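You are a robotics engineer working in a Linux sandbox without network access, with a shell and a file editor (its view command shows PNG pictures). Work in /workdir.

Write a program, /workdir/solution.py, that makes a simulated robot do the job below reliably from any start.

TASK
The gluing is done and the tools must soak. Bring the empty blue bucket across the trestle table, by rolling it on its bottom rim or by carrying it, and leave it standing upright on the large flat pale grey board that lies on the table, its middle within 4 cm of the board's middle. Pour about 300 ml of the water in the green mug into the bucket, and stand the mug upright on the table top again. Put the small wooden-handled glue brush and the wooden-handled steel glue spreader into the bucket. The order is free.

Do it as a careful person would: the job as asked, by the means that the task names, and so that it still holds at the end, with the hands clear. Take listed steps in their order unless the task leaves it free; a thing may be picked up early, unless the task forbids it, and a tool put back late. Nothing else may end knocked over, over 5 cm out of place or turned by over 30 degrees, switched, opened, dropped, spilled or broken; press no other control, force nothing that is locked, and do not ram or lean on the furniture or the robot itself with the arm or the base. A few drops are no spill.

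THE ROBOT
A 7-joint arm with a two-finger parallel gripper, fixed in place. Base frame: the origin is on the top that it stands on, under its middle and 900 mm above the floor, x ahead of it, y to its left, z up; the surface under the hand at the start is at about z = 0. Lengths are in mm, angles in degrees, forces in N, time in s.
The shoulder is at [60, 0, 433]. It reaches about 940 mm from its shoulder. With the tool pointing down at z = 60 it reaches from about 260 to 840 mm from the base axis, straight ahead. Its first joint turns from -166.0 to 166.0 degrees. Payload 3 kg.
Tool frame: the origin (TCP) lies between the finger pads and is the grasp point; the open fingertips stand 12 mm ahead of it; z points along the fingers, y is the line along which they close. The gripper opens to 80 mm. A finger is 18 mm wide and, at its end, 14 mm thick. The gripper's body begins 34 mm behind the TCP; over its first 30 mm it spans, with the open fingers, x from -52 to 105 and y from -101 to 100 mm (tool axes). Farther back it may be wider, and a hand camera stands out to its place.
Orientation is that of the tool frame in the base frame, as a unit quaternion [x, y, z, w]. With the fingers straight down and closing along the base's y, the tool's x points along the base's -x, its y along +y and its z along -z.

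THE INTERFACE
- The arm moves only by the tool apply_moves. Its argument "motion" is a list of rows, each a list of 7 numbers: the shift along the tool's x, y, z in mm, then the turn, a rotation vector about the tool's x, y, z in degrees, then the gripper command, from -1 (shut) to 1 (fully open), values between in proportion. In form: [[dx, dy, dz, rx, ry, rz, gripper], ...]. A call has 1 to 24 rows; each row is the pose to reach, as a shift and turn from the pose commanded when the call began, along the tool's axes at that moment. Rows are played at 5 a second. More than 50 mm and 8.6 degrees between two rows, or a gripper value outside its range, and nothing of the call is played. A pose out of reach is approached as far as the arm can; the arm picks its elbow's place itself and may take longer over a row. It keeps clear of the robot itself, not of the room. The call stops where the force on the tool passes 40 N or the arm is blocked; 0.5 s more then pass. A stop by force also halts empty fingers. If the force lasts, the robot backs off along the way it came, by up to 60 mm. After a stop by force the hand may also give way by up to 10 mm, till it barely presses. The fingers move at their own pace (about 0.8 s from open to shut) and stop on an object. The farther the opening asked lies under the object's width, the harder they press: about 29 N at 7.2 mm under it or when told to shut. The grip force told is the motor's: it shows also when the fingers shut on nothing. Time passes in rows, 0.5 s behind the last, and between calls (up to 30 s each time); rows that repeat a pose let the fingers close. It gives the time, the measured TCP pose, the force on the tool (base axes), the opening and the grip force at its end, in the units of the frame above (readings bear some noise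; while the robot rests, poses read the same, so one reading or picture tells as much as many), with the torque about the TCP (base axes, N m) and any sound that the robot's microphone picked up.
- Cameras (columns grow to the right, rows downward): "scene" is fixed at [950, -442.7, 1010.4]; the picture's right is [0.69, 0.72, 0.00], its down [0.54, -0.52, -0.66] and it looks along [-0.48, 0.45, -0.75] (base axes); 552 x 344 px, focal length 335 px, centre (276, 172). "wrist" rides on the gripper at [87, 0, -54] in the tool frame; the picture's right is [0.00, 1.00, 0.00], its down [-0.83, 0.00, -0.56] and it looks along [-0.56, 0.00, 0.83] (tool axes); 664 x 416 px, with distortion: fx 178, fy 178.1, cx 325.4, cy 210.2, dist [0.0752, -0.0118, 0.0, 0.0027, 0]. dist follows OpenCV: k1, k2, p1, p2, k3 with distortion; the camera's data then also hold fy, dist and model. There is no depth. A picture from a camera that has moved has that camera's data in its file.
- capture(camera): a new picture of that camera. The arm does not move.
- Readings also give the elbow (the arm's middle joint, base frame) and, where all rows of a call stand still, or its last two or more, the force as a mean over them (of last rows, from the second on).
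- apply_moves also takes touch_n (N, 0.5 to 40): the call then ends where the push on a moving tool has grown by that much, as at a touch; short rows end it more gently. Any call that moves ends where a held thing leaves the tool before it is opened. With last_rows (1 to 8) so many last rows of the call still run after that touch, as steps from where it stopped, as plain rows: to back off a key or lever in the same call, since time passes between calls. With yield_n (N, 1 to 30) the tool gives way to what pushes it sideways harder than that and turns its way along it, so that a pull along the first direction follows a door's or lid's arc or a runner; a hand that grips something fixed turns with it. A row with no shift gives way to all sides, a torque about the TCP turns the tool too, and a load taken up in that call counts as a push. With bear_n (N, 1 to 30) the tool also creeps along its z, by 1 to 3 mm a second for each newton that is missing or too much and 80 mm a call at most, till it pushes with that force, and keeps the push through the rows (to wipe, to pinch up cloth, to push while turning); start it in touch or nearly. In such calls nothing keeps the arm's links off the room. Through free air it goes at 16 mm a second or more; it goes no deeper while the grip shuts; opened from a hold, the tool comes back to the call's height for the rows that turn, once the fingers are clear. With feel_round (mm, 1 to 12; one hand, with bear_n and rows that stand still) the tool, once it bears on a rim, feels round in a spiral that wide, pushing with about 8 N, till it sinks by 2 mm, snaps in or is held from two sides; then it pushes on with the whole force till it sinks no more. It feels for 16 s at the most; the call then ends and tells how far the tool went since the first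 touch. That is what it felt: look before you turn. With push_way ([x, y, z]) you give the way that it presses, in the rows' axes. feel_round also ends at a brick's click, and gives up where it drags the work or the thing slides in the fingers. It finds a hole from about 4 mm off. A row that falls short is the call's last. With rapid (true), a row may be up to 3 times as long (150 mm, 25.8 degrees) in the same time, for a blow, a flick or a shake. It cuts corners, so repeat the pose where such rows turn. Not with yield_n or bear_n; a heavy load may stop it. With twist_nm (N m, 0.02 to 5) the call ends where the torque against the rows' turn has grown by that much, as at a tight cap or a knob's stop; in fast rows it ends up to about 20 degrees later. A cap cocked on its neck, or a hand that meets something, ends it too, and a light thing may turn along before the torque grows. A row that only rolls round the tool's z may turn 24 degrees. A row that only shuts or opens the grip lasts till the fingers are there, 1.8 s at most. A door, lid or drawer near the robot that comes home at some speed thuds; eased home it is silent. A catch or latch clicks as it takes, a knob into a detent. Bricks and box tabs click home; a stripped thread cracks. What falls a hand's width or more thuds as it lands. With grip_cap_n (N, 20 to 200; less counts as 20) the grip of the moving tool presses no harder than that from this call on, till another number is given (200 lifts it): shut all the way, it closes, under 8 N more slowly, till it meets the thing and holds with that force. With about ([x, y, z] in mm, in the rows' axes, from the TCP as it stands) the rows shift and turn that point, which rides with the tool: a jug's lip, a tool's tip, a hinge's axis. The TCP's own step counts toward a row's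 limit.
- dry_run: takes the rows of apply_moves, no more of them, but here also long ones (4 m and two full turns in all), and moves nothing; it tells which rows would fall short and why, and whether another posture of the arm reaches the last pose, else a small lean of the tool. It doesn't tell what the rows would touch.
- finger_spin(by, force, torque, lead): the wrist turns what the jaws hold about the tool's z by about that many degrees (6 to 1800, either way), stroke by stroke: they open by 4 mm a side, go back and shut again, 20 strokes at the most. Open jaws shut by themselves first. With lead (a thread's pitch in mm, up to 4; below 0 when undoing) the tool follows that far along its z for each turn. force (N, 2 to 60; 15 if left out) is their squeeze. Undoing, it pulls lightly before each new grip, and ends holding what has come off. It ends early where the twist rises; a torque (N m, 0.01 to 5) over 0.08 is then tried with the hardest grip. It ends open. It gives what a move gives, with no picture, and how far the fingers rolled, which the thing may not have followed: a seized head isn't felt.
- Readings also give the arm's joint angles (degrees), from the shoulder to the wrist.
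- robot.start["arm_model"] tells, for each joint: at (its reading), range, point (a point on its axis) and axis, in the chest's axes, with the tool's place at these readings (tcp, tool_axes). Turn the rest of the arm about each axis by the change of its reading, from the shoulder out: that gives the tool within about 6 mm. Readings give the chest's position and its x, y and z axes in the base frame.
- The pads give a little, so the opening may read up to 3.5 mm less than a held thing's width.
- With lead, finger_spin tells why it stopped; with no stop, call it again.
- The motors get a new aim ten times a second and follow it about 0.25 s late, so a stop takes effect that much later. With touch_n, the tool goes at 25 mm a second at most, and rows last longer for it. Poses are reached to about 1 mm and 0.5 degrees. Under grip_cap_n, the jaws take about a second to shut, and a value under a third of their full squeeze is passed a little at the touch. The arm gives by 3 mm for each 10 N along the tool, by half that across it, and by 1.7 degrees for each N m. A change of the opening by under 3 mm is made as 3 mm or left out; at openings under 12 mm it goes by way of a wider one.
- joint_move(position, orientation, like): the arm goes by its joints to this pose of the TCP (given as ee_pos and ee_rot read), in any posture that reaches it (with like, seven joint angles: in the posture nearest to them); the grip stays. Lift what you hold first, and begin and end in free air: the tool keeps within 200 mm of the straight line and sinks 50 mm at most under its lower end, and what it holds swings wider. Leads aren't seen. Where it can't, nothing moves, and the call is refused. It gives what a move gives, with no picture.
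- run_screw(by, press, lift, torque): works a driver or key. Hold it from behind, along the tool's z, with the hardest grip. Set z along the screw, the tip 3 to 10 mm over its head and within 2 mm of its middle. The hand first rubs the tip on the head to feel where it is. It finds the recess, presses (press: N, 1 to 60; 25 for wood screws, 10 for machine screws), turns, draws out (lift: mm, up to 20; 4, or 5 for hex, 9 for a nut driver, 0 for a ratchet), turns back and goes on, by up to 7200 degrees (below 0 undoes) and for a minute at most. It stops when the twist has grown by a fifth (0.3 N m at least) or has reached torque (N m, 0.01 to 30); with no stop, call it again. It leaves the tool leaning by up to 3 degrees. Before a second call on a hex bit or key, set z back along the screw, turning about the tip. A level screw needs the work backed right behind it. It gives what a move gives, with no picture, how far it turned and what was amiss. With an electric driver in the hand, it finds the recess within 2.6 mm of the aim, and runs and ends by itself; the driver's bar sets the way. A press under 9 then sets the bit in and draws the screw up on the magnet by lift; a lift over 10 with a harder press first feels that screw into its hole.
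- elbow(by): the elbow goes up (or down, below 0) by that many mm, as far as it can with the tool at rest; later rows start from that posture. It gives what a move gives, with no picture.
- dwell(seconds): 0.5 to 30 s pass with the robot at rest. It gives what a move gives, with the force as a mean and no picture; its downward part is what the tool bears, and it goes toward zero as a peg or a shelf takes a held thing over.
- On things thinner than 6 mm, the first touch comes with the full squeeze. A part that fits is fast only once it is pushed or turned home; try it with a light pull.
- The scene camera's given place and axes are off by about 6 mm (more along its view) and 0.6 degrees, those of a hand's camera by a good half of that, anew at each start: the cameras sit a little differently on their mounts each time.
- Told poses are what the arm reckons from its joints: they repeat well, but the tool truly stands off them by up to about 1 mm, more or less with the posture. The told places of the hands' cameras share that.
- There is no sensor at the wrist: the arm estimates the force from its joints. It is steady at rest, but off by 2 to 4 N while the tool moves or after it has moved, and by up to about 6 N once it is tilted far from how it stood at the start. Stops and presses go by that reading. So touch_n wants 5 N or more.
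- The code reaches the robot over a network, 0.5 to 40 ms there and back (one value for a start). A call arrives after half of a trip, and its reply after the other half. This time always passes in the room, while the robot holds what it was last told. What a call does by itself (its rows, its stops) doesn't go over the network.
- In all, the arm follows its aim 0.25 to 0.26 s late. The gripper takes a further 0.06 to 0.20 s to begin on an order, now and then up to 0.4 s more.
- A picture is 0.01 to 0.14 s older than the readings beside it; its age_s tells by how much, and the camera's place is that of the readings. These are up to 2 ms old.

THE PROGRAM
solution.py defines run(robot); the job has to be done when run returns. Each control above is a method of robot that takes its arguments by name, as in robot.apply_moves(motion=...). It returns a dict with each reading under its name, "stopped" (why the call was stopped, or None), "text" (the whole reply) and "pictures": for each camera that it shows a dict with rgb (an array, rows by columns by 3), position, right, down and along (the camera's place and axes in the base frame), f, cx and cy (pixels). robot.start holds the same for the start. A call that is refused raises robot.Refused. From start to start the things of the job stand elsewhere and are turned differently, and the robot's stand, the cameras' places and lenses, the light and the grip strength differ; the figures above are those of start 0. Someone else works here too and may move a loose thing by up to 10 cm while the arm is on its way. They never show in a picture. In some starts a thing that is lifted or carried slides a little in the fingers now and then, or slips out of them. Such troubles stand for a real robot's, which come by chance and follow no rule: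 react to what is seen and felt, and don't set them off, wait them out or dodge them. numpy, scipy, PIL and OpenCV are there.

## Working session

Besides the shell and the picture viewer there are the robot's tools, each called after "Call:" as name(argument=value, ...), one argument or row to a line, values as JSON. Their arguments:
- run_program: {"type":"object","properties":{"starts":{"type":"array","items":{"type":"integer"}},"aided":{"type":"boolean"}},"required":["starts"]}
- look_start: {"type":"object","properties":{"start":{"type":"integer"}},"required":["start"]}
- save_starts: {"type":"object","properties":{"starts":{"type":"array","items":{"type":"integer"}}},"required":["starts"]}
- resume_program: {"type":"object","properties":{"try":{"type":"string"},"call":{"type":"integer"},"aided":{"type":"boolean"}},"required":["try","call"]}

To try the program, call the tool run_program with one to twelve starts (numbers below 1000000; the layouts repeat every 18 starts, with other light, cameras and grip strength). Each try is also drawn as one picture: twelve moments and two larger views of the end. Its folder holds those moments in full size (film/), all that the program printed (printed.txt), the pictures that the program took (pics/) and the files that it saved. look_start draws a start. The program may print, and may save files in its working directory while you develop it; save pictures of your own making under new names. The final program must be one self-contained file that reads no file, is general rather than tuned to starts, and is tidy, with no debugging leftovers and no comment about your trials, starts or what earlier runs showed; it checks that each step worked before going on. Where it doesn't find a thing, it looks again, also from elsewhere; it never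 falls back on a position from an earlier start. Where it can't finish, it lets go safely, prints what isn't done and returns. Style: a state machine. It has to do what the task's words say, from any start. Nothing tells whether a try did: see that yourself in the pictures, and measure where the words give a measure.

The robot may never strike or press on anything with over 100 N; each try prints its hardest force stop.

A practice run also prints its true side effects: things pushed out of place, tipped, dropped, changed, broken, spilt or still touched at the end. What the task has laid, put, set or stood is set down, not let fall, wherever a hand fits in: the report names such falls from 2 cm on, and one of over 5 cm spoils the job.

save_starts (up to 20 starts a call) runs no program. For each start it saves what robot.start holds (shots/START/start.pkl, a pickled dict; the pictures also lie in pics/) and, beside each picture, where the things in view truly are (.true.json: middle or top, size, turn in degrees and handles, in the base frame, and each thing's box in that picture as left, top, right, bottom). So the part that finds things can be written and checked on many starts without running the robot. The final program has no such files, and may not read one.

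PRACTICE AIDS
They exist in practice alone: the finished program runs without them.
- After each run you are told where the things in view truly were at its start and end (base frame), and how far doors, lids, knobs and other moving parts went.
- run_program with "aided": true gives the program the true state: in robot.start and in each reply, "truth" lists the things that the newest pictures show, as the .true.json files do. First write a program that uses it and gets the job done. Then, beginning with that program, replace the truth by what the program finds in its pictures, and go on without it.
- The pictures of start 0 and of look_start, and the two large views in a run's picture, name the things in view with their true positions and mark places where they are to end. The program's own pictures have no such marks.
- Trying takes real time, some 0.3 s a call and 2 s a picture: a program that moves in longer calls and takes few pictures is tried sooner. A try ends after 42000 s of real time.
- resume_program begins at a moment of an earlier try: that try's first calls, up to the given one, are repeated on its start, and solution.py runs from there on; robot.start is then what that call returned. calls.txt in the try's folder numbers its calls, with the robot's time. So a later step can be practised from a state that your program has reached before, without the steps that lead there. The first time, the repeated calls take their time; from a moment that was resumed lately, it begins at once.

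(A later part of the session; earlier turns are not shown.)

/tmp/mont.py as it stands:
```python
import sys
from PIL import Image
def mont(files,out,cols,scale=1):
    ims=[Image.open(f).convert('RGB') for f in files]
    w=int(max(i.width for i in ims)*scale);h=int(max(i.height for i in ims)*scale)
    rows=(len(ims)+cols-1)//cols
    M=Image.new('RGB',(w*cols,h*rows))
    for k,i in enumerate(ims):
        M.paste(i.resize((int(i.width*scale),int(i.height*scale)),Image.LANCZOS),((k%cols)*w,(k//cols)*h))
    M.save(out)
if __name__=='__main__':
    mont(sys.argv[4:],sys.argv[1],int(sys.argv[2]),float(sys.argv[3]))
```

View /tmp/m3.png

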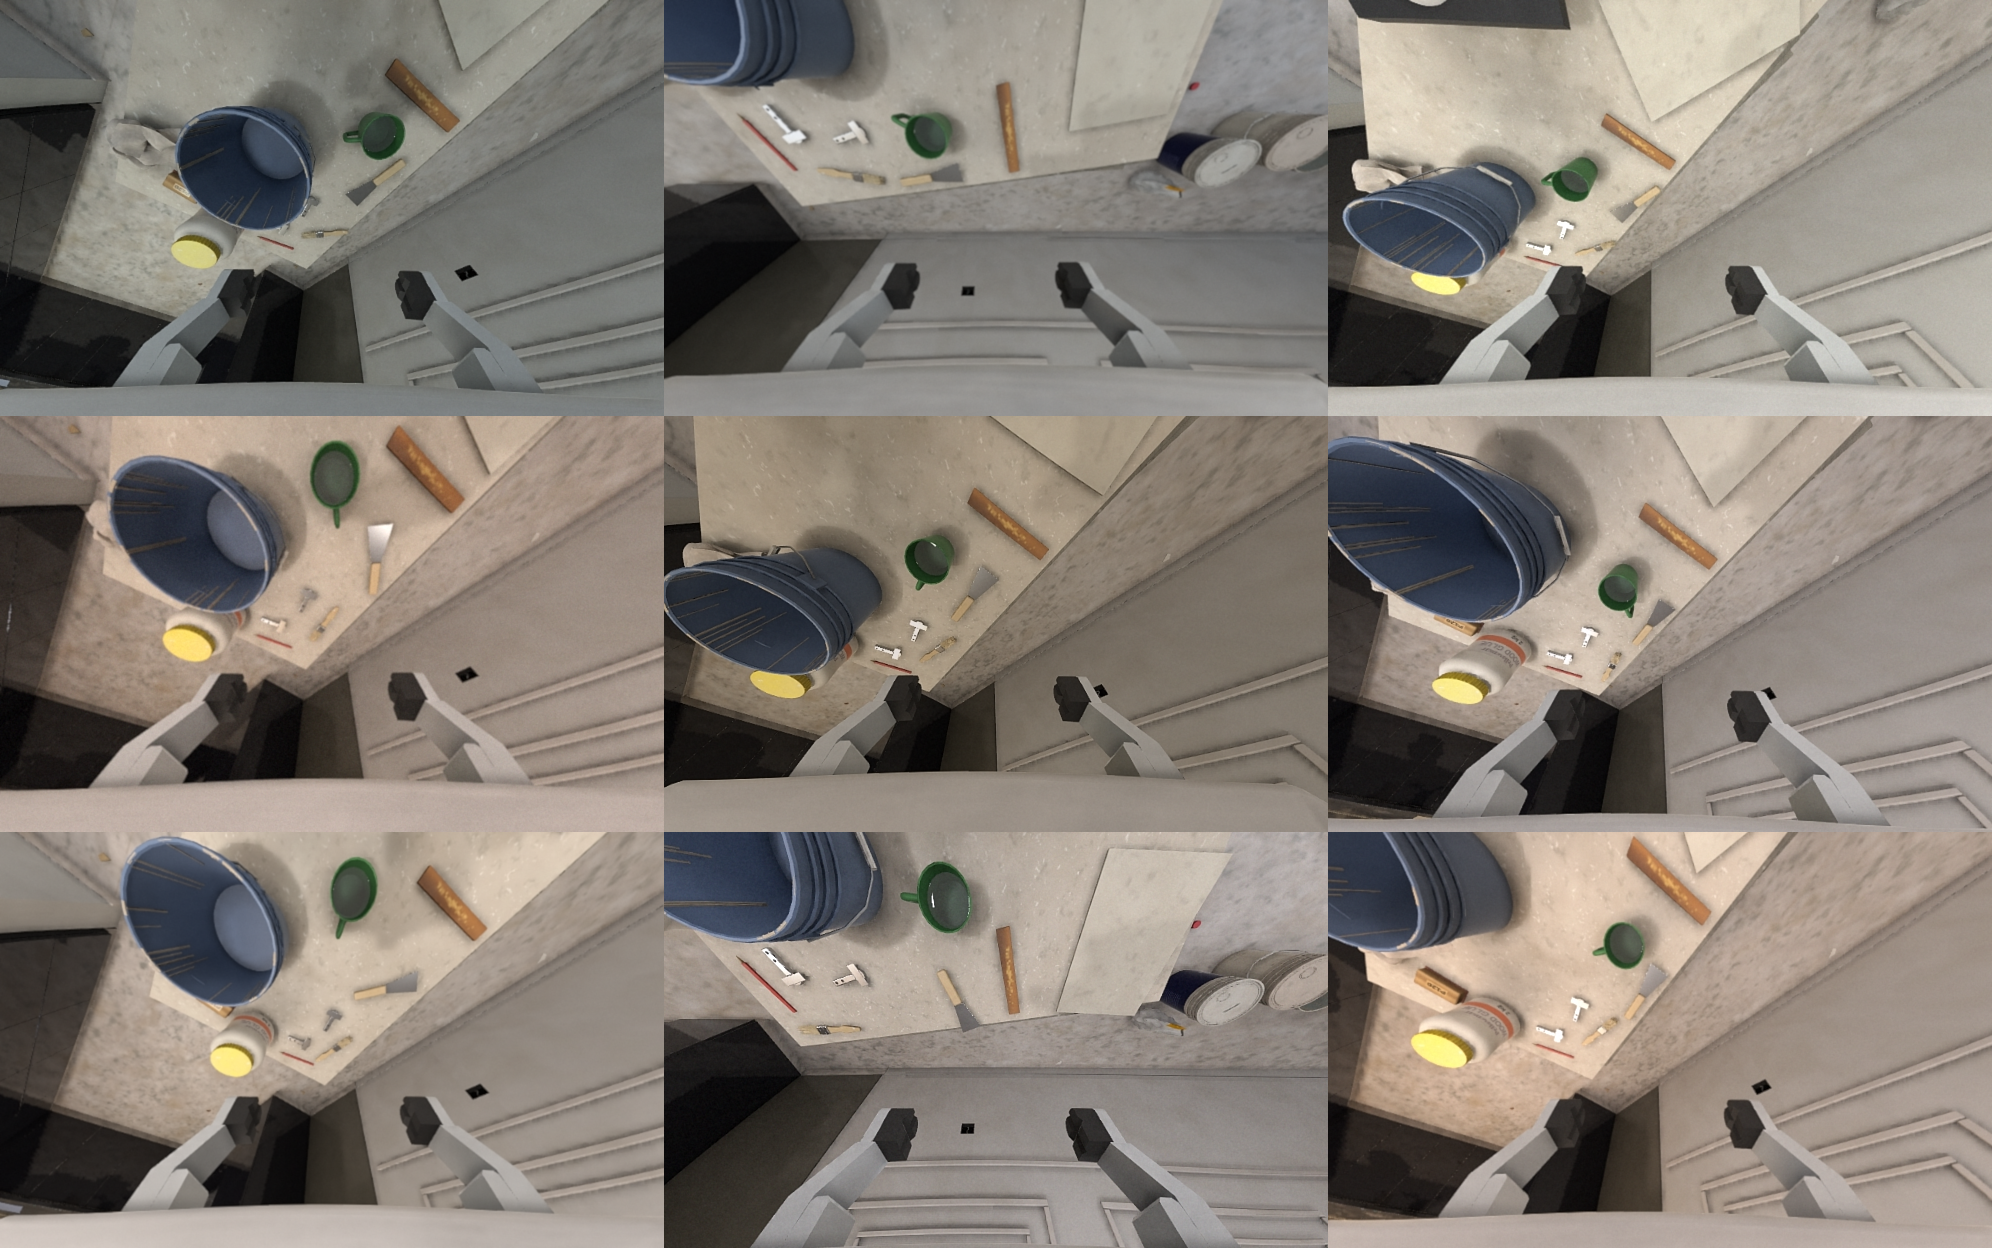

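View /tmp/m4.png

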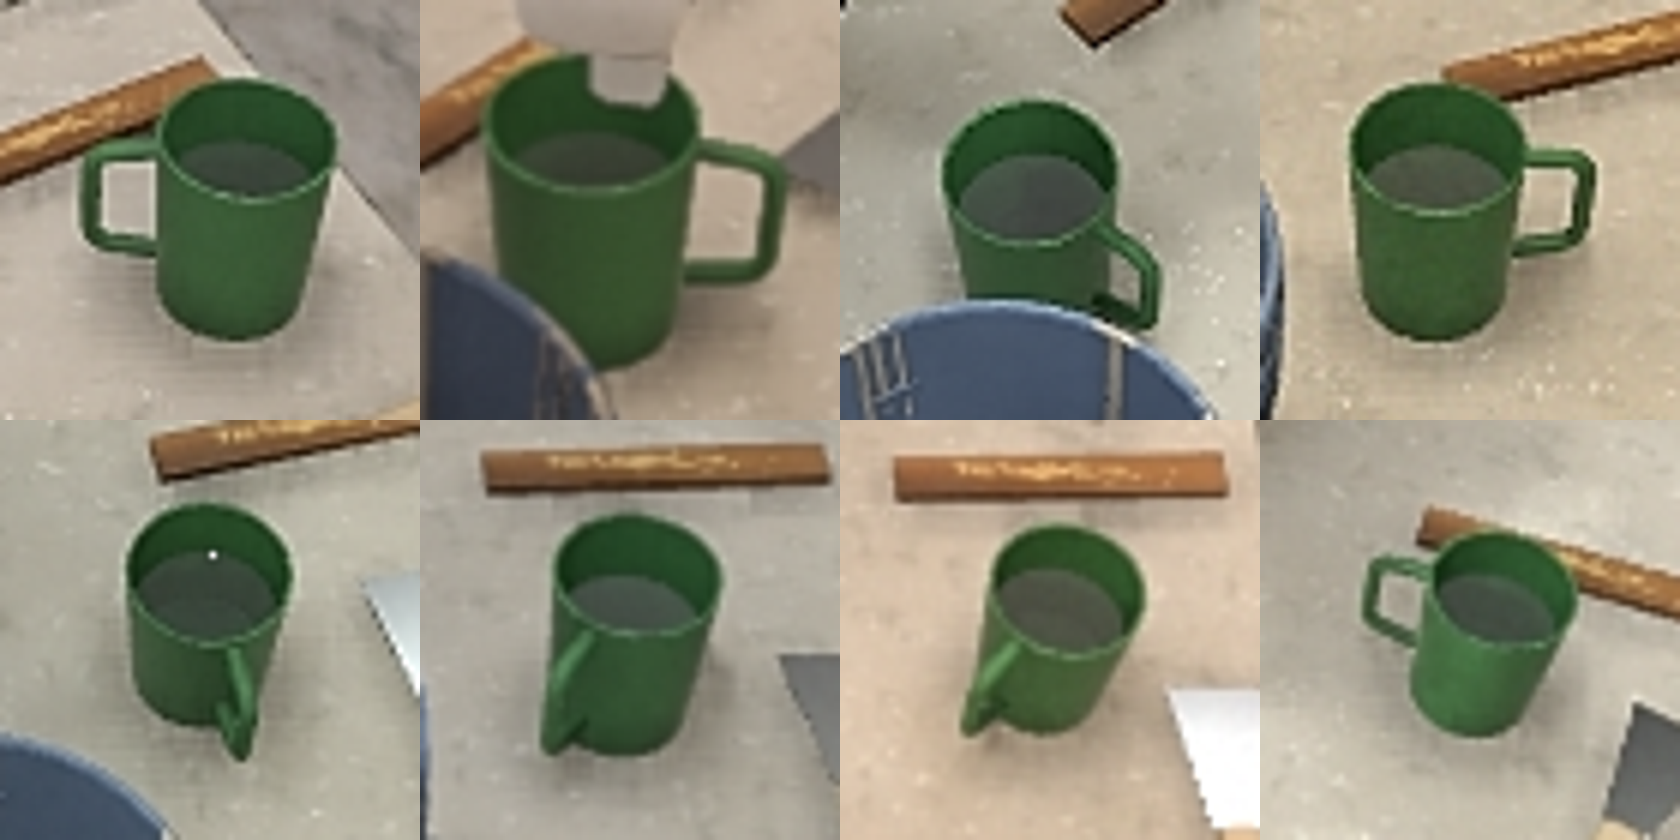

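```bash
mkdir -p /workdir/dev; cd /workdir; cat > dev/base.py <<'E'
import json, pickle
import numpy as np
from scipy.spatial.transform import Rotation as Rot

def unit(v):
    v=np.asarray(v,float); return v/np.linalg.norm(v)
def frame(z,y):
    z=unit(z); y=np.asarray(y,float); y=unit(y-z*(y@z)); return np.column_stack([np.cross(y,z),y,z])
def rot(axis,deg): return Rot.from_rotvec(unit(axis)*np.radians(deg)).as_matrix()
def dirv(deg): return np.array([np.cos(np.radians(deg)),np.sin(np.radians(deg)),0.])
Z=np.array([0,0,1.])
def down(yaw): return rot(Z,yaw)@np.diag([-1.,1,-1])

class Arm:
    def __init__(s,robot):
        s.r=robot; s.grip=1.0 if robot.start['gripper_width']>60 else -1.0; s.take(robot.start); s.n=0
    def take(s,o):
        s.o=o
        if 'ee_pos' in o:
            s.p=np.array(o['ee_pos'],float); s.R=Rot.from_quat(o['ee_rot']).as_matrix()
            s.w=o['gripper_width']; s.f=np.array(o['contact_force']); s.t=np.array(o['ft_torque']); s.q=np.array(o['joint angles'])
        if o.get('truth'): s.truth=o['truth']
        return o
    def thing(s,name):
        t=s.truth
        if isinstance(t,dict): t=t['things']
        for x in t:
            if x['name']==name: return x
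    def log(s,tag=''):
        print(tag,'t',s.o.get('time_s'),'p',s.p,'z',s.R[:,2].round(3),'w',s.w,'gf',s.o.get('gripper_force'),'F',s.f,'T',s.t,'q',s.q,'stop',s.o.get('stopped'))
    def path(s,poses,step=40,turn=7,**kw):
        pts=[];p,R=s.p,s.R
        for P,Q in poses:
            P=np.asarray(P,float); rv=Rot.from_matrix(R.T@Q).as_rotvec()
            n=max(1,int(np.ceil(max(np.linalg.norm(P-p)/step,np.degrees(np.linalg.norm(rv))/turn))))
            for k in range(1,n+1): pts.append((p+(P-p)*k/n,R@Rot.from_rotvec(rv*k/n).as_matrix()))
            p,R=P,Q
        for i in range(0,len(pts),24):
            rows=[list(map(float,np.r_[s.R.T@(P-s.p),np.degrees(Rot.from_matrix(s.R.T@Q).as_rotvec()),s.grip])) for P,Q in pts[i:i+24]]
            o=s.take(s.r.apply_moves(motion=rows,**kw))
            if o['stopped']: print('STOP',o['text']); return o
        return o
    def go(s,P,Q=None,**kw): return s.path([(P,s.R if Q is None else Q)],**kw)
    def jaws(s,w,n=3,**kw):
        s.grip=float(np.clip(w/40-1,-1,1))
        return s.take(s.r.apply_moves(motion=[[0,0,0,0,0,0,s.grip]]*n,**kw))
    def cap(s,cam='wrist',tag=None):
        o=s.r.capture(camera=cam); s.take(o); return o['pictures'][cam]
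E
cat > dev/e1.py <<'E'
def run(robot):
    a=Arm(robot)
    print(robot.start.keys()); print(robot.start['truth'])
    T={n:a.thing(n) for n in ['washing bucket','board offcut','mug','glue brush','glue spreader']}
    b=np.array(T['washing bucket']['centre']); m=np.array(T['mug']['centre']); bo=np.array(T['board offcut']['centre'])
    sp=np.array(T['glue spreader']['centre']); br=np.array(T['glue brush']['centre'])
    def look(P,h,yaw,tilt=34):
        R=down(yaw)@rot([0,1,0],tilt)
        c=np.array([P[0],P[1],h]); 
        o=a.go(c-R@np.array([87,0,-54]),R); a.log('look'); return o
    o=look(b,480,-10); print(o['text']); print(o.keys(), o['pictures'].keys())
    pic=a.cap(); print(a.o['text'])
    look(m,400,15); 
    look(m,260,15); a.cap()
    look(sp,400,20); look(sp,200,20);a.cap()
    look(br-[80,0,0],200,10,10);a.cap()
    look(m,450,15); 
    look(bo,450,70); a.cap()
    look(m,450,15); 
    # bucket
    u=unit(np.r_[b[:2],0]); 
    g=b+rot(Z,-90)@u*114; g[2]=330
    R=frame(-Z,rot(Z,90)@u)
    a.go(g+[0,0,60],R); a.go(g,R); a.cap(); a.jaws(50)
    g[2]=232; a.go(g,R,touch_n=8); a.log('down'); a.cap()
    a.jaws(0,5); a.log('shut')
    for dz in (10,20,40,80):
        a.go(g+[0,0,dz],R,step=10); a.log('lift'); a.cap('scene'); print(a.thing('washing bucket'))
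    a.cap()
    print(robot.dwell(seconds=3)['text']); a.cap('scene'); print(a.thing('washing bucket'))
    a.go(g,R,step=10); a.log('set'); a.jaws(50); a.go(g+[0,0,100])
E
cat dev/base.py dev/e1.py > solution.py
```

```text
(no output)
```

Call:
run_program(
  starts=[0],
  aided=true,
)

```text
start 0: the program ran to its end; ended at 46 s after 35 calls; force stops 0; side effects: none; picture: runs/002_start0/film.png
truly, at the start (base frame, mm): washing bucket middle [444.0, -147.0, 125.0], turned 153.0 degrees; board offcut middle [150.0, 477.0, 4.0], turned -69.0 degrees; mug middle [370.0, 109.0, 60.0], turned 46.0 degrees; trestle table top [359.0, 58.0, 0.0], turned -127.0 degrees; glue brush middle [870.0, 110.0, 8.0], turned -45.0 degrees; glue spreader middle [649.0, 252.0, 9.0], turned -35.0 degrees
truly, at the end (base frame, mm): washing bucket middle [457.0, -150.0, 125.0], turned 147.0 degrees; board offcut middle [150.0, 477.0, 4.0], turned -69.0 degrees; mug middle [370.0, 109.0, 60.0], turned 46.0 degrees; glue brush middle [870.0, 110.0, 8.0], turned -45.0 degrees; glue spreader middle [649.0, 252.0, 9.0], turned -35.0 degrees; washing bucket handle middle [512.0, -67.0, 93.0], turned to 131.6 degrees (shut -132.0, open 132.0); glue jar lid middle [743.0, -288.0, 197.0], turned -145.0 degrees; cotton rag middle [488.0, -451.0, 16.0], its own corners [[494.0, -454.0, 1.0], [500.0, -598.0, -60.0], [476.0, -498.0, 39.0], [522.0, -294.0, 1.0]], 27% lying open; sanding block middle [629.0, -389.0, 15.0], turned -135.0 degrees; glue jar middle [743.0, -288.0, 103.0], turned -145.0 degrees
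truly, parts that move: washing bucket handle turns from -132 (shut) to 132 (open) degrees: 131.6 at the start, 131.6 to 131.6 on the way, 131.6 at the end
.5] z [-0.545 -0.146 -0.825] w 80.1 gf 0.1 F [-0.7  1.6  0.9] T [-0.15 -0.24  0.  ] q [ 12.2  -3.2   5.7 132.1   2.   85.4   1.9] stop None
down t 30.1 p [ 408.5 -255.9  231.9] z [-0.004  0.003 -1.   ] w 50.0 gf 0.0 F [-0.3  0.5  0.3] T [ 0.14 -0.17  0.07] q [ -9.3   3.2 -26.5 150.3   3.2  27.2 -20.3] stop None
shut t 32.0 p [ 407.6 -255.3  231.8] z [-0.004  0.003 -1.   ] w 12.2 gf 29.3 F [-1.7 -0.4  0.9] T [ 0.16 -0.13  0.29] q [ -9.3   3.  -26.5 150.5   3.1  27.1 -20.4] stop None
lift t 32.9 p [ 409.3 -255.5  241.6] z [-0.003 -0.008 -1.   ] w 12.2 gf 29.1 F [-0.5  1.1 -5.3] T [-0.29 -0.08 -0.09] q [ -9.2   1.4 -26.7 150.4   0.5  28.2 -18.3] stop None
{'name': 'washing bucket', 'centre': [449.0, -149.0, 130.0], 'size': [240.0, 240.0, 250.0], 'yaw': 151.0, 'tilt': 3, 'foot_top_z': [-1.0, 261.0]}
lift t 33.8 p [ 407.5 -255.   251.5] z [-0.005 -0.005 -1.   ] w 12.6 gf 29.0 F [ 1.5 -0.1 -6.1] T [-0.33 -0.06 -0.13] q [ -9.5  -0.6 -26.8 150.6  -1.4  29.9 -16.3] stop None
{'name': 'washing bucket', 'centre': [456.0, -158.0, 135.0], 'size': [240.0, 240.0, 250.0], 'yaw': 146.0, 'tilt': 5, 'foot_top_z': [-4.0, 273.0]}
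lift t 35.0 p [ 408.2 -255.8  272.7] z [ 0.01   0.011 -1.   ] w 12.6 gf 29.0 F [ 1.5  0.2 -6.7] T [-0.38  0.42 -0.02] q [-10.   -4.1 -26.8 150.1  -1.9  33.4 -17.1] stop None
{'name': 'washing bucket', 'centre': [457.0, -156.0, 158.0], 'size': [240.0, 240.0, 250.0], 'yaw': 147.0, 'tilt': 4, 'foot_top_z': [21.0, 295.0]}
lift t 36.5 p [ 408.3 -255.   312.2] z [-0.003 -0.004 -1.   ] w 12.6 gf 29.4 F [-0.2 -0.2 -7.8] T [-0.39  0.13  0.14] q [-11.3 -10.  -25.4 148.6  -6.9  40.7 -13. ] stop None
{'name': 'washing bucket', 'centre': [455.0, -157.0, 195.0], 'size': [240.0, 240.0, 250.0], 'yaw': 147.0, 'tilt': 5, 'foot_top_z': [57.0, 334.0]}
time_s: 40.1
ee_pos: [408.3, -255.1, 312.1]
ee_rot: [0.157, 0.988, -0.002, 0.0]
contact_force: [-0.4, 0.2, -7.7]
mean force: [-0.41, 0.21, -7.66]
ft_torque: [-0.37, 0.05, 0.08]
gripper_width: 12.6
gripper_force: 29.2
joint angles: [-11.3, -10.0, -25.4, 148.6, -6.8, 40.7, -13.0]
elbow: [71.0, -38.2, 757.1]
chest position: [-0.1, -0.0, 433.0]
chest axes: [[1.0, 0.0, -0.0001], [0.0, 1.0, 0.0], [0.0001, 0.0, 1.0]]
{'name': 'washing bucket', 'centre': [456.0, -157.0, 195.0], 'size': [240.0, 240.0, 250.0], 'yaw': 147.0, 'tilt': 5, 'foot_top_z': [57.0, 334.0]}
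set t 42.4 p [ 407.7 -255.2  233.5] z [ 0.005  0.019 -1.   ] w 11.7 gf 29.0 F [ 0.  -0.3  1.1] T [ 0.05 -0.15  0.17] q [ -9.7   2.8 -26.2 150.4   5.1  27.6 -22. ] stop None
```

```bash
cd /workdir/runs/002_start0; ls . pics film; head -c 3500 printed.txt; cat calls.txt | head -40
```

```text
.:
calls.txt
film
film.png
pics
printed.txt
solution.py

film:
00_0s.png
01_6s.png
02_13s.png
03_20s.png
04_26s.png
05_32s.png
06_34s.png
07_35s.png
08_37s.png
09_40s.png
10_46s.png
11_46s.png

pics:
000_scene.json
000_scene.png
000_wrist.json
000_wrist.png
002_wrist.json
002_wrist.png
006_wrist.json
006_wrist.png
009_wrist.json
009_wrist.png
011_wrist.json
011_wrist.png
015_wrist.json
015_wrist.png
020_wrist.json
020_wrist.png
024_wrist.json
024_wrist.png
028_scene.json
028_scene.png
030_scene.json
030_scene.png
032_scene.json
032_scene.png
034_scene.json
034_scene.png
035_wrist.json
035_wrist.png
037_scene.json
037_scene.png
dict_keys(['stopped', 'text', 'time_s', 'ee_pos', 'ee_rot', 'contact_force', 'ft_torque', 'gripper_width', 'gripper_force', 'joint angles', 'elbow', 'chest position', 'chest axes', 'truth', 'pictures', 'arm_model'])
[{'name': 'washing bucket', 'centre': [444.0, -147.0, 125.0], 'size': [240.0, 240.0, 250.0], 'yaw': 153.0, 'tilt': 0, 'foot_top_z': [0.0, 250.0]}, {'name': 'board offcut', 'centre': [150.0, 477.0, 4.0], 'size': [250.0, 360.0, 8.0], 'yaw': -69.0, 'tilt': 0, 'foot_top_z': [0.0, 8.0]}, {'name': 'mug', 'centre': [370.0, 109.0, 60.0], 'size': [143.0, 100.0, 120.0], 'yaw': 46.0, 'tilt': 0, 'foot_top_z': [0.0, 120.0]}, {'name': 'trestle table', 'top': [359.0, 58.0, 0.0], 'size': [740.0, 1200.0], 'yaw': -127.0}, {'name': 'glue brush', 'centre': [870.0, 110.0, 8.0], 'size': [200.0, 30.0, 15.0], 'yaw': -45.0, 'tilt': 0, 'foot_top_z': [0.0, 15.0]}, {'name':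 'glue spreader', 'centre': [649.0, 252.0, 9.0], 'size': [210.0, 70.0, 18.0], 'yaw': -35.0, 'tilt': 0, 'foot_top_z': [0.0, 18.0]}]
look t 2.0 p [ 484.8 -153.7  386. ] z [-0.552  0.098 -0.828] w 80.1 gf 0.1 F [0.1 0.3 0.2] T [ 0.   -0.25  0.17] q [-18.2   7.4   0.3 113.9  -4.4  92.5  -6.7] stop None
time_s: 2.0
ee_pos: [484.8, -153.7, 386.0]
ee_rot: [0.083, 0.952, 0.026, -0.292]
contact_force: [0.1, 0.3, 0.2]
ft_torque: [0.0, -0.25, 0.17]
gripper_width: 80.1
gripper_force: 0.1
joint angles: [-18.2, 7.4, 0.3, 113.9, -4.4, 92.5, -6.7]
elbow: [177.0, -38.0, 736.1]
joints allow a turn about the tool's z of: [120.0, -200.0]
chest position: [0.0, -0.0, 433.0]
chest axes: [[1.0, 0.0001, 0.0], [-0.0001, 1.0, 0.0], [0.0, 0.0, 1.0]]
dict_keys(['stopped', 'text', 'time_s', 'ee_pos', 'ee_rot', 'contact_force', 'ft_torque', 'gripper_width', 'gripper_force', 'joint angles', 'elbow', "joints allow a turn about the tool's z of", 'chest position', 'chest axes', 'truth', 'pictures']) dict_keys([])
taken
look t 4.3 p [410.5 119.2 306.8] z [-0.542 -0.145 -0.828] w 80.1 gf 0.0 F [ 0.2 -0.7  0.2] T [ 0.15 -0.28  0.15] q [  0.5   1.   17.5 135.2   1.4  77.9   2.2] stop None
look t 5.6 p [411.1 119.6 166.8] z [-0.54  -0.145 -0.829] w 80.1 gf 0.1 F [-1.3  0.8  0.8] T [-0.12 -0.29  0.06] q [  1.8  20.   15.6 136.7  -4.1  58.2   6.3] stop None
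look t 8.3 p [678.8 261.4 303. ] z [-0.522 -0.193 -0.831] w 80.1 gf 0.0 F [-0.1 -0.5  0. ] T [-0.22 -0.11 -0.21] q [ 19.1  67.4  11.2  28.5  -7.7 118.2   5.6] stop None
look t 9.6 p [682.5 264.2 165. ] z [-0.52  -0.193 -0.832] w 80.1 gf 0.1 F [0.1 0.1 1. ] T [ 0.13 -0.2   0.03] q [ 19.9  79.6   9.9  26.3  -7.7 108.1   4.4] stop None
look t 10.3 p [696.  251.8 162.7] z [-0.494 -0.175 -0.852] w 80.1 gf 0.0 F [-0.6  0.3  0.1] T [-0.17 -0.2  -0.02] q [ 19.3  78.2   6.9  28.8  -5.3 104.8   3.6] stop None
look t 13.2 p [410.4 119.4 356.3] z [-0.54  -0.139 -0.83 ] w 80.1 gf 0.0 F [-0.6  0.2  0.2] T [ 0.05 -0.33 -0.12] q [ 13.8  -3.8   4.  132.6   2.1  85.    1.9] stop None
look t 16.1 p [164.2 517.2 355.9] z [-0.19  -0.529 -0.827] w 80.1 gf 0.0 F [ 0.7 -1.6 -0.2] T [ 0.23 -0.43 -0.44] q [48.8 25.6 33.  97.5 -6.3 94.6 14.9] stop None
look t 19.8 p [411.8 120.5 355.5] z [-0.545 -0.146 -0.825] w 80.1 gf 0.1 F [-0.7  1.6  0.9] T [-0.15 -0.24  0.  ] q [ 12.2  -3.2   5.7 132.1   2.   85.4   1.9] stop None
down t 30.1 p [ 408.5 -255.9  231.9] z [-0.004  0.003 -1.   ] w 50.0 gf 0.0 F [-0.3  0.5  0.3] T [ 0.14 -0.17  0.07] q [ -9.3   3.2 -26.5 150.3   3.2  27.2 -20.3] stop None
shut t 32.0 p [ 407.6 -255.3  231.8] z [-0.004  0.003 -1.   ] w 12.2 gf 29.3 F [-1.7 -0.4  0.9] T [ 0.16 -0.13 1 2.0 s apply_moves
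2 2.0 s capture
3 4.3 s apply_moves
4 5.6 s apply_moves
5 5.6 s capture
6 8.3 s apply_moves
7 9.6 s apply_moves
8 9.6 s capture
9 10.3 s apply_moves
10 10.3 s capture
11 13.2 s apply_moves
12 16.1 s apply_moves
13 16.1 s capture
14 19.8 s apply_moves
15 22.4 s apply_moves
16 24.1 s apply_moves
17 24.1 s capture
18 25.6 s apply_moves
19 30.1 s apply_moves
20 30.1 s capture
21 32.0 s apply_moves
22 32.9 s apply_moves
23 32.9 s capture
24 33.8 s apply_moves
25 33.8 s capture
26 35.0 s apply_moves
27 35.0 s capture
28 36.5 s apply_moves
29 36.5 s capture
30 36.5 s capture
31 40.1 s dwell
32 40.1 s capture
33 42.4 s apply_moves
34 44.7 s apply_moves
35 46.0 s apply_moves
```

View /workdir/runs/002_start0/film.png

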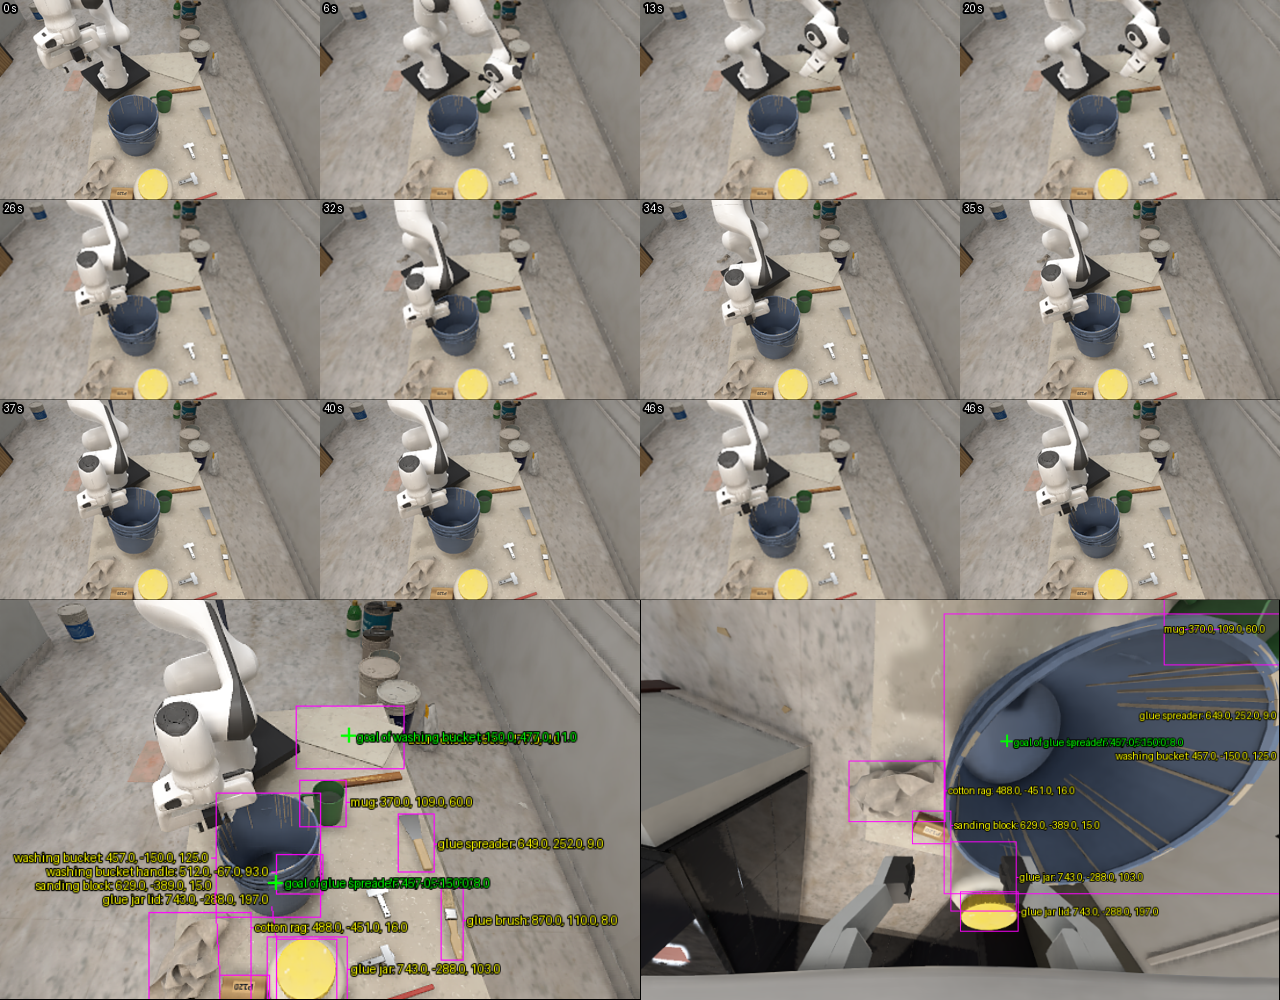

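```bash
cd /workdir/runs/002_start0/pics; python3 /tmp/mont.py /tmp/m.png 3 1.0 002_wrist.png 006_wrist.png 009_wrist.png 015_wrist.png 020_wrist.png 035_wrist.png
```

```text
(no output)
```

View /tmp/m.png

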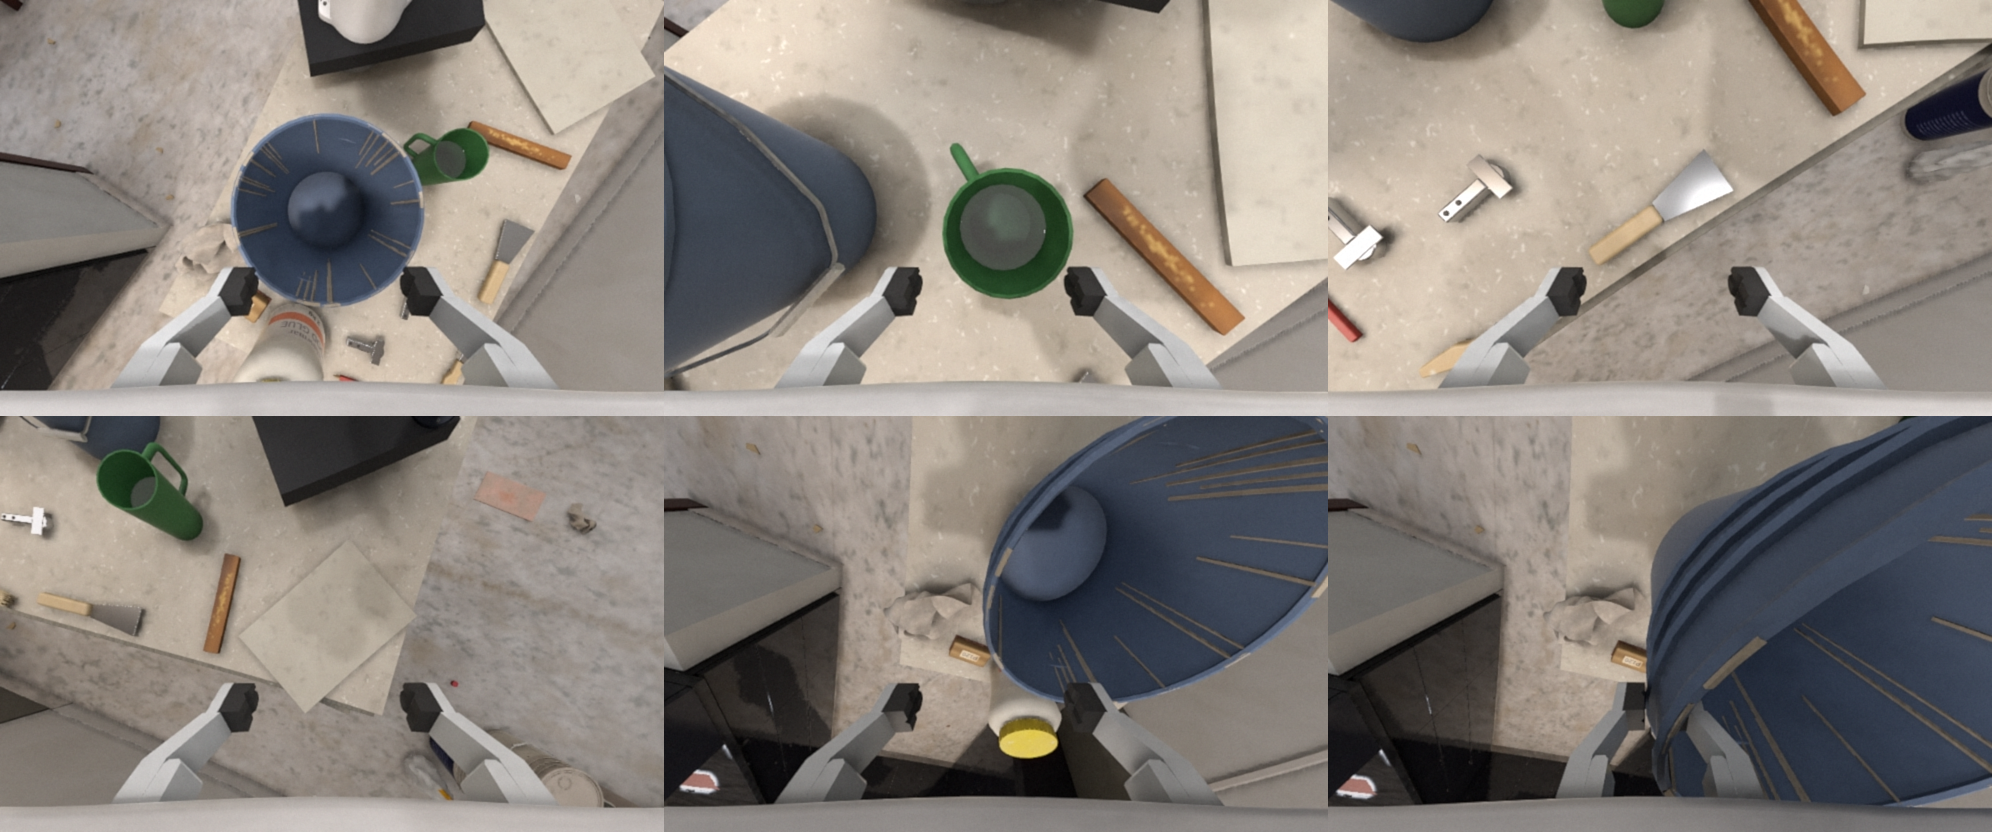

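```bash
cd /workdir; cat > dev/e2.py <<'E'
def az(p): return np.degrees(np.arctan2(p[1],p[0]))
def arc(a,P,Q,n=8):
    p,R=a.p,a.R; rv=Rot.from_matrix(Q@R.T).as_rotvec(); out=[]
    for k in range(1,n+1):
        t=k/n; r=np.hypot(*p[:2])*(1-t)+np.hypot(*P[:2])*t
        out.append((dirv(az(p)*(1-t)+az(P)*t)*r+Z*(p[2]*(1-t)+P[2]*t),Rot.from_rotvec(rv*t).as_matrix()@R))
    return out
def run(robot):
    a=Arm(robot)
    T={n:a.thing(n) for n in ['washing bucket','board offcut','mug','glue brush','glue spreader']}
    b=np.array(T['washing bucket']['centre']); m=np.array(T['mug']['centre']); bo=np.array(T['board offcut']['centre'])
    sp=np.array(T['glue spreader']['centre'])
    m=m+dirv(T['mug']['yaw'])*21.5
    def look(P,h,yaw,tilt=34):
        R=down(yaw)@rot([0,1,0],tilt)
        c=np.array([P[0],P[1],h]); 
        o=a.path(arc(a,c-R@np.array([87,0,-54]),R)); return o
    # bucket
    u=dirv(az(b)+90); g=b+u*114; g[2]=330
    R=frame(-Z,u)
    a.path(arc(a,g+[0,0,60],R)); a.jaws(50)
    g[2]=225; a.go(g+[0,0,40],R); a.go(g,R,touch_n=8); a.log('down')
    a.jaws(0,5); a.log('shut')
    a.go(g+[0,0,170],R,step=15); a.log('lift'); a.cap('scene'); print(a.thing('washing bucket'))
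    u2=dirv(az(bo)+90); g2=bo+u2*114; g2[2]=395; R2=frame(-Z,u2)
    a.path(arc(a,g2,R2),step=20,turn=3); a.log('over'); a.cap('scene'); print(a.thing('washing bucket'))
    g2[2]=255; a.go(g2,R2,step=15); g2[2]=233; a.go(g2,R2,step=5); a.log('set'); a.jaws(50); a.go(g2+[0,0,170])
    a.cap('scene'); print(a.thing('washing bucket')); bk=np.array(a.thing('washing bucket')['centre'])
    look(m,300,az(m)); a.cap(); look(m+dirv(az(m))*50,260,az(m)); a.cap();look(m-dirv(az(m))*50,260,az(m)); a.cap()
    # mug: y toward the mug's middle, tangential
    d=dirv(az(m)-90); g=m-d*48; g[2]=180; R=frame(-Z,-d)
    a.go(g,R); a.jaws(36); g[2]=102; a.go(g,R,touch_n=8); a.cap(); a.jaws(0,5); a.log('mug shut'); a.cap()
    a.go(g+[0,0,30],R,step=5); a.log('lift'); a.cap(); print(a.thing('mug'))
    a.go(g+[0,0,300],R,step=15); a.log('lift'); a.cap('scene'); print(a.thing('mug'))
    d2=dirv(az(bk)-90); R2=frame(-Z,-d2)
    def pose(th):
        Q=rot(np.cross(Z,d2),th); lip=np.r_[bk[:2],258+20+120*np.cos(np.radians(th))]-d2*10
        return lip-Q@(d2*98+Z*18),Q@R2
    a.path(arc(a,*pose(0)),step=15,turn=2); a.log('over')
    rows=[list(map(float,np.r_[a.R.T@(P-a.p),np.degrees(Rot.from_matrix(a.R.T@Q).as_rotvec()),-1])) for P,Q in [pose(t) for t in (30,60,90,120)]]
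    o=robot.dry_run(motion=rows); print(o)
    prev=0
    for th in (25,35,45,55,65):
        a.path([pose(t) for t in range(prev+1,th+1)]); prev=th; o=a.take(robot.dwell(seconds=3)); a.log('pour%d'%th); a.cap(); a.cap('scene'); print(a.thing('mug'),a.thing('washing bucket'))
    a.path([pose(t) for t in range(64,-1,-2)])
    a.path(arc(a,g+[0,0,300],R),step=15,turn=2); a.go(g+[0,0,15],R,step=15); a.go(g,R,step=3); a.log('set'); a.jaws(36); a.go(g+[0,0,100])
    look(m,300,az(m)); a.cap(); print(a.thing('mug')); look(m-dirv(az(m))*30,260,az(m)); a.cap()
    # spreader
    h=dirv(T['glue spreader']['yaw']); g=sp+h*85; g[2]=17
    R=frame(-Z*np.cos(.66)-h*np.sin(.66),np.cross(h,Z))
    if R[2,0]<0: R=R@np.diag([-1,-1,1])
    print(R)
    a.go(g+[0,0,250],down(az(g)))
    o=a.take(robot.joint_move(position=list(g+[0,0,200]),orientation=list(Rot.from_matrix(R).as_quat()))); a.log('jm'); a.cap()
    a.jaws(55); a.go(g+[0,0,30],R); a.go(g,R,touch_n=8); a.log('at spreader'); a.cap(); a.jaws(0,5); a.log('shut'); a.go(g+[0,0,50],R,step=10); a.cap();print(a.thing('glue spreader'))
    a.go(g+[0,0,450],R); a.log('up')
    R3=rot(Z,az(bk)-az(g))@rot(R[:,1],-np.degrees(.66)-20)@R
    print(R3)
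    a.path(arc(a,np.r_[bk[:2],470]-unit(R3[:,0]*[1,1,0])*25,R3)); a.log('over'); a.cap(); a.cap('scene'); print(a.thing('glue spreader'))
    a.go(np.r_[a.p[:2],330]); a.cap(); print(a.thing('glue spreader')); a.jaws(50); a.go(np.r_[a.p[:2],450]); look(bk,450,az(bk)); a.cap()
E
cat dev/base.py dev/e2.py > solution.py
```

```text
(no output)
```

Call:
run_program(
  starts=[13],
  aided=true,
)

```text
start 13: the program ran to its end; ended at 159 s after 87 calls; force stops 1, the hardest at 57 N; side effects: spilled 7 ml or g; something was spilt; picture: runs/003_start13/film.png
truly, at the start (base frame, mm): washing bucket middle [279.0, -325.0, 125.0], turned -169.0 degrees; board offcut middle [444.0, 376.0, 4.0], turned 86.0 degrees; mug middle [337.0, -86.0, 60.0], turned 86.0 degrees; glue brush middle [680.0, -524.0, 8.0], turned 92.0 degrees; glue spreader middle [580.0, -83.0, 9.0], turned -158.0 degrees
truly, at the end (base frame, mm): washing bucket middle [448.0, 379.0, 133.0], turned -76.0 degrees; board offcut middle [444.0, 376.0, 4.0], turned 86.0 degrees; mug middle [331.0, -80.0, 60.0], turned 94.0 degrees; trestle table top [295.0, -113.0, 0.0], turned -172.0 degrees; glue brush middle [680.0, -524.0, 8.0], turned 92.0 degrees; glue spreader middle [580.0, -83.0, 9.0], turned -158.0 degrees; washing bucket handle middle [351.0, 355.0, 101.0], turned to 131.6 degrees (shut -132.0, open 132.0)
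truly, parts that move: washing bucket handle turns from -132 (shut) to 132 (open) degrees: 131.6 at the start, 131.6 to 131.6 on the way, 131.6 at the end
.0, -83.0, 60.0], 'size': [143.0, 100.0, 120.0], 'yaw': 94.0, 'tilt': 0, 'foot_top_z': [0.0, 120.0]}
[[ 7.32468042e-01  3.74606593e-01  5.68472046e-01]
 [ 2.95936299e-01 -9.27183855e-01  2.29677615e-01]
 [ 6.13116852e-01  4.96808139e-18 -7.89992231e-01]]
jm t 134.4 p [ 501.5 -114.6  217.2] z [ 0.57   0.23  -0.789] w 35.7 gf 0.1 F [-2.7  0.5 -2.5] T [-0.07 -0.17 -0.15] q [-1.000e-01  8.100e+00 -1.410e+01  1.474e+02  1.079e+02  2.410e+01
  4.180e+01] stop None
STOP time_s: 138.8
ee_pos: [501.1, -115.3, 36.6]
ee_rot: [0.93, 0.179, 0.315, -0.063]
contact_force: [-1.3, -0.4, -3.5]
ft_torque: [-0.07, -0.2, 0.22]
gripper_width: 54.8
gripper_force: 0.1
joint angles: [-1.9, 40.9, -13.9, 133.5, 131.6, 38.7, 18.3]
elbow: [326.9, -29.0, 620.0]
joints allow a turn about the tool's z of: [170.0, -280.0]
chest position: [-0.1, -0.0, 433.1]
chest axes: [[1.0, 0.0, 0.0], [0.0, 1.0, 0.0], [0.0, 0.0, 1.0]]
stops so far: 1, the hardest at 57 N
stopped in row 1: the force on the tool changed by as much as was asked; the commanded pose now lies on the row's line, as far along as the tool got
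at spreader t 138.8 p [ 501.1 -115.3   36.6] z [ 0.563  0.23  -0.794] w 54.8 gf 0.1 F [-1.3 -0.4 -3.5] T [-0.07 -0.2   0.22] q [ -1.9  40.9 -13.9 133.5 131.6  38.7  18.3] stop stopped in row 1: the force on the tool changed by as much as was asked; the commanded pose now lies on the row's line, as far along as the tool got
shut t 140.8 p [ 500.9 -115.4   36.7] z [ 0.568  0.231 -0.79 ] w 0.0 gf 16.6 F [-1.  -0.6 -3. ] T [-0.04 -0.13  0.21] q [ -2.   40.9 -13.9 133.7 131.9  39.   17.9] stop None
{'name': 'glue spreader', 'centre': [580.0, -83.0, 9.0], 'size': [210.0, 70.0, 18.0], 'yaw': -158.0, 'tilt': 0, 'foot_top_z': [0.0, 18.0]}
up t 145.1 p [ 499.6 -115.7  467.1] z [ 0.57   0.231 -0.789] w 0.0 gf 15.9 F [-1.8 -1.9 -2.2] T [ 0.08 -0.24  0.07] q [-14.8 -29.4  -3.9 151.8  41.   34.3 109.4] stop None
[[ 2.41047619e-01  9.66539582e-01 -8.77341585e-02]
 [ 9.08250112e-01 -2.56517519e-01 -3.30576006e-01]
 [-3.42020143e-01 -2.74583858e-18 -9.39692621e-01]]
over t 148.8 p [441.5 355.5 470.6] z [-0.088 -0.331 -0.939] w 0.0 gf 16.2 F [-1.3 -4.   0.5] T [ 0.56 -0.18 -0.08] q [-63.4 -60.2  78.2 101.5  39.9 102.6 112.9] stop None
{'name': 'glue spreader', 'centre': [580.0, -83.0, 9.0], 'size': [210.0, 70.0, 18.0], 'yaw': -158.0, 'tilt': 0, 'foot_top_z': [0.0, 18.0]}
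{'name': 'glue spreader', 'centre': [580.0, -83.0, 9.0], 'size': [210.0, 70.0, 18.0], 'yaw': -158.0, 'tilt': 0, 'foot_top_z': [0.0, 18.0]}
```

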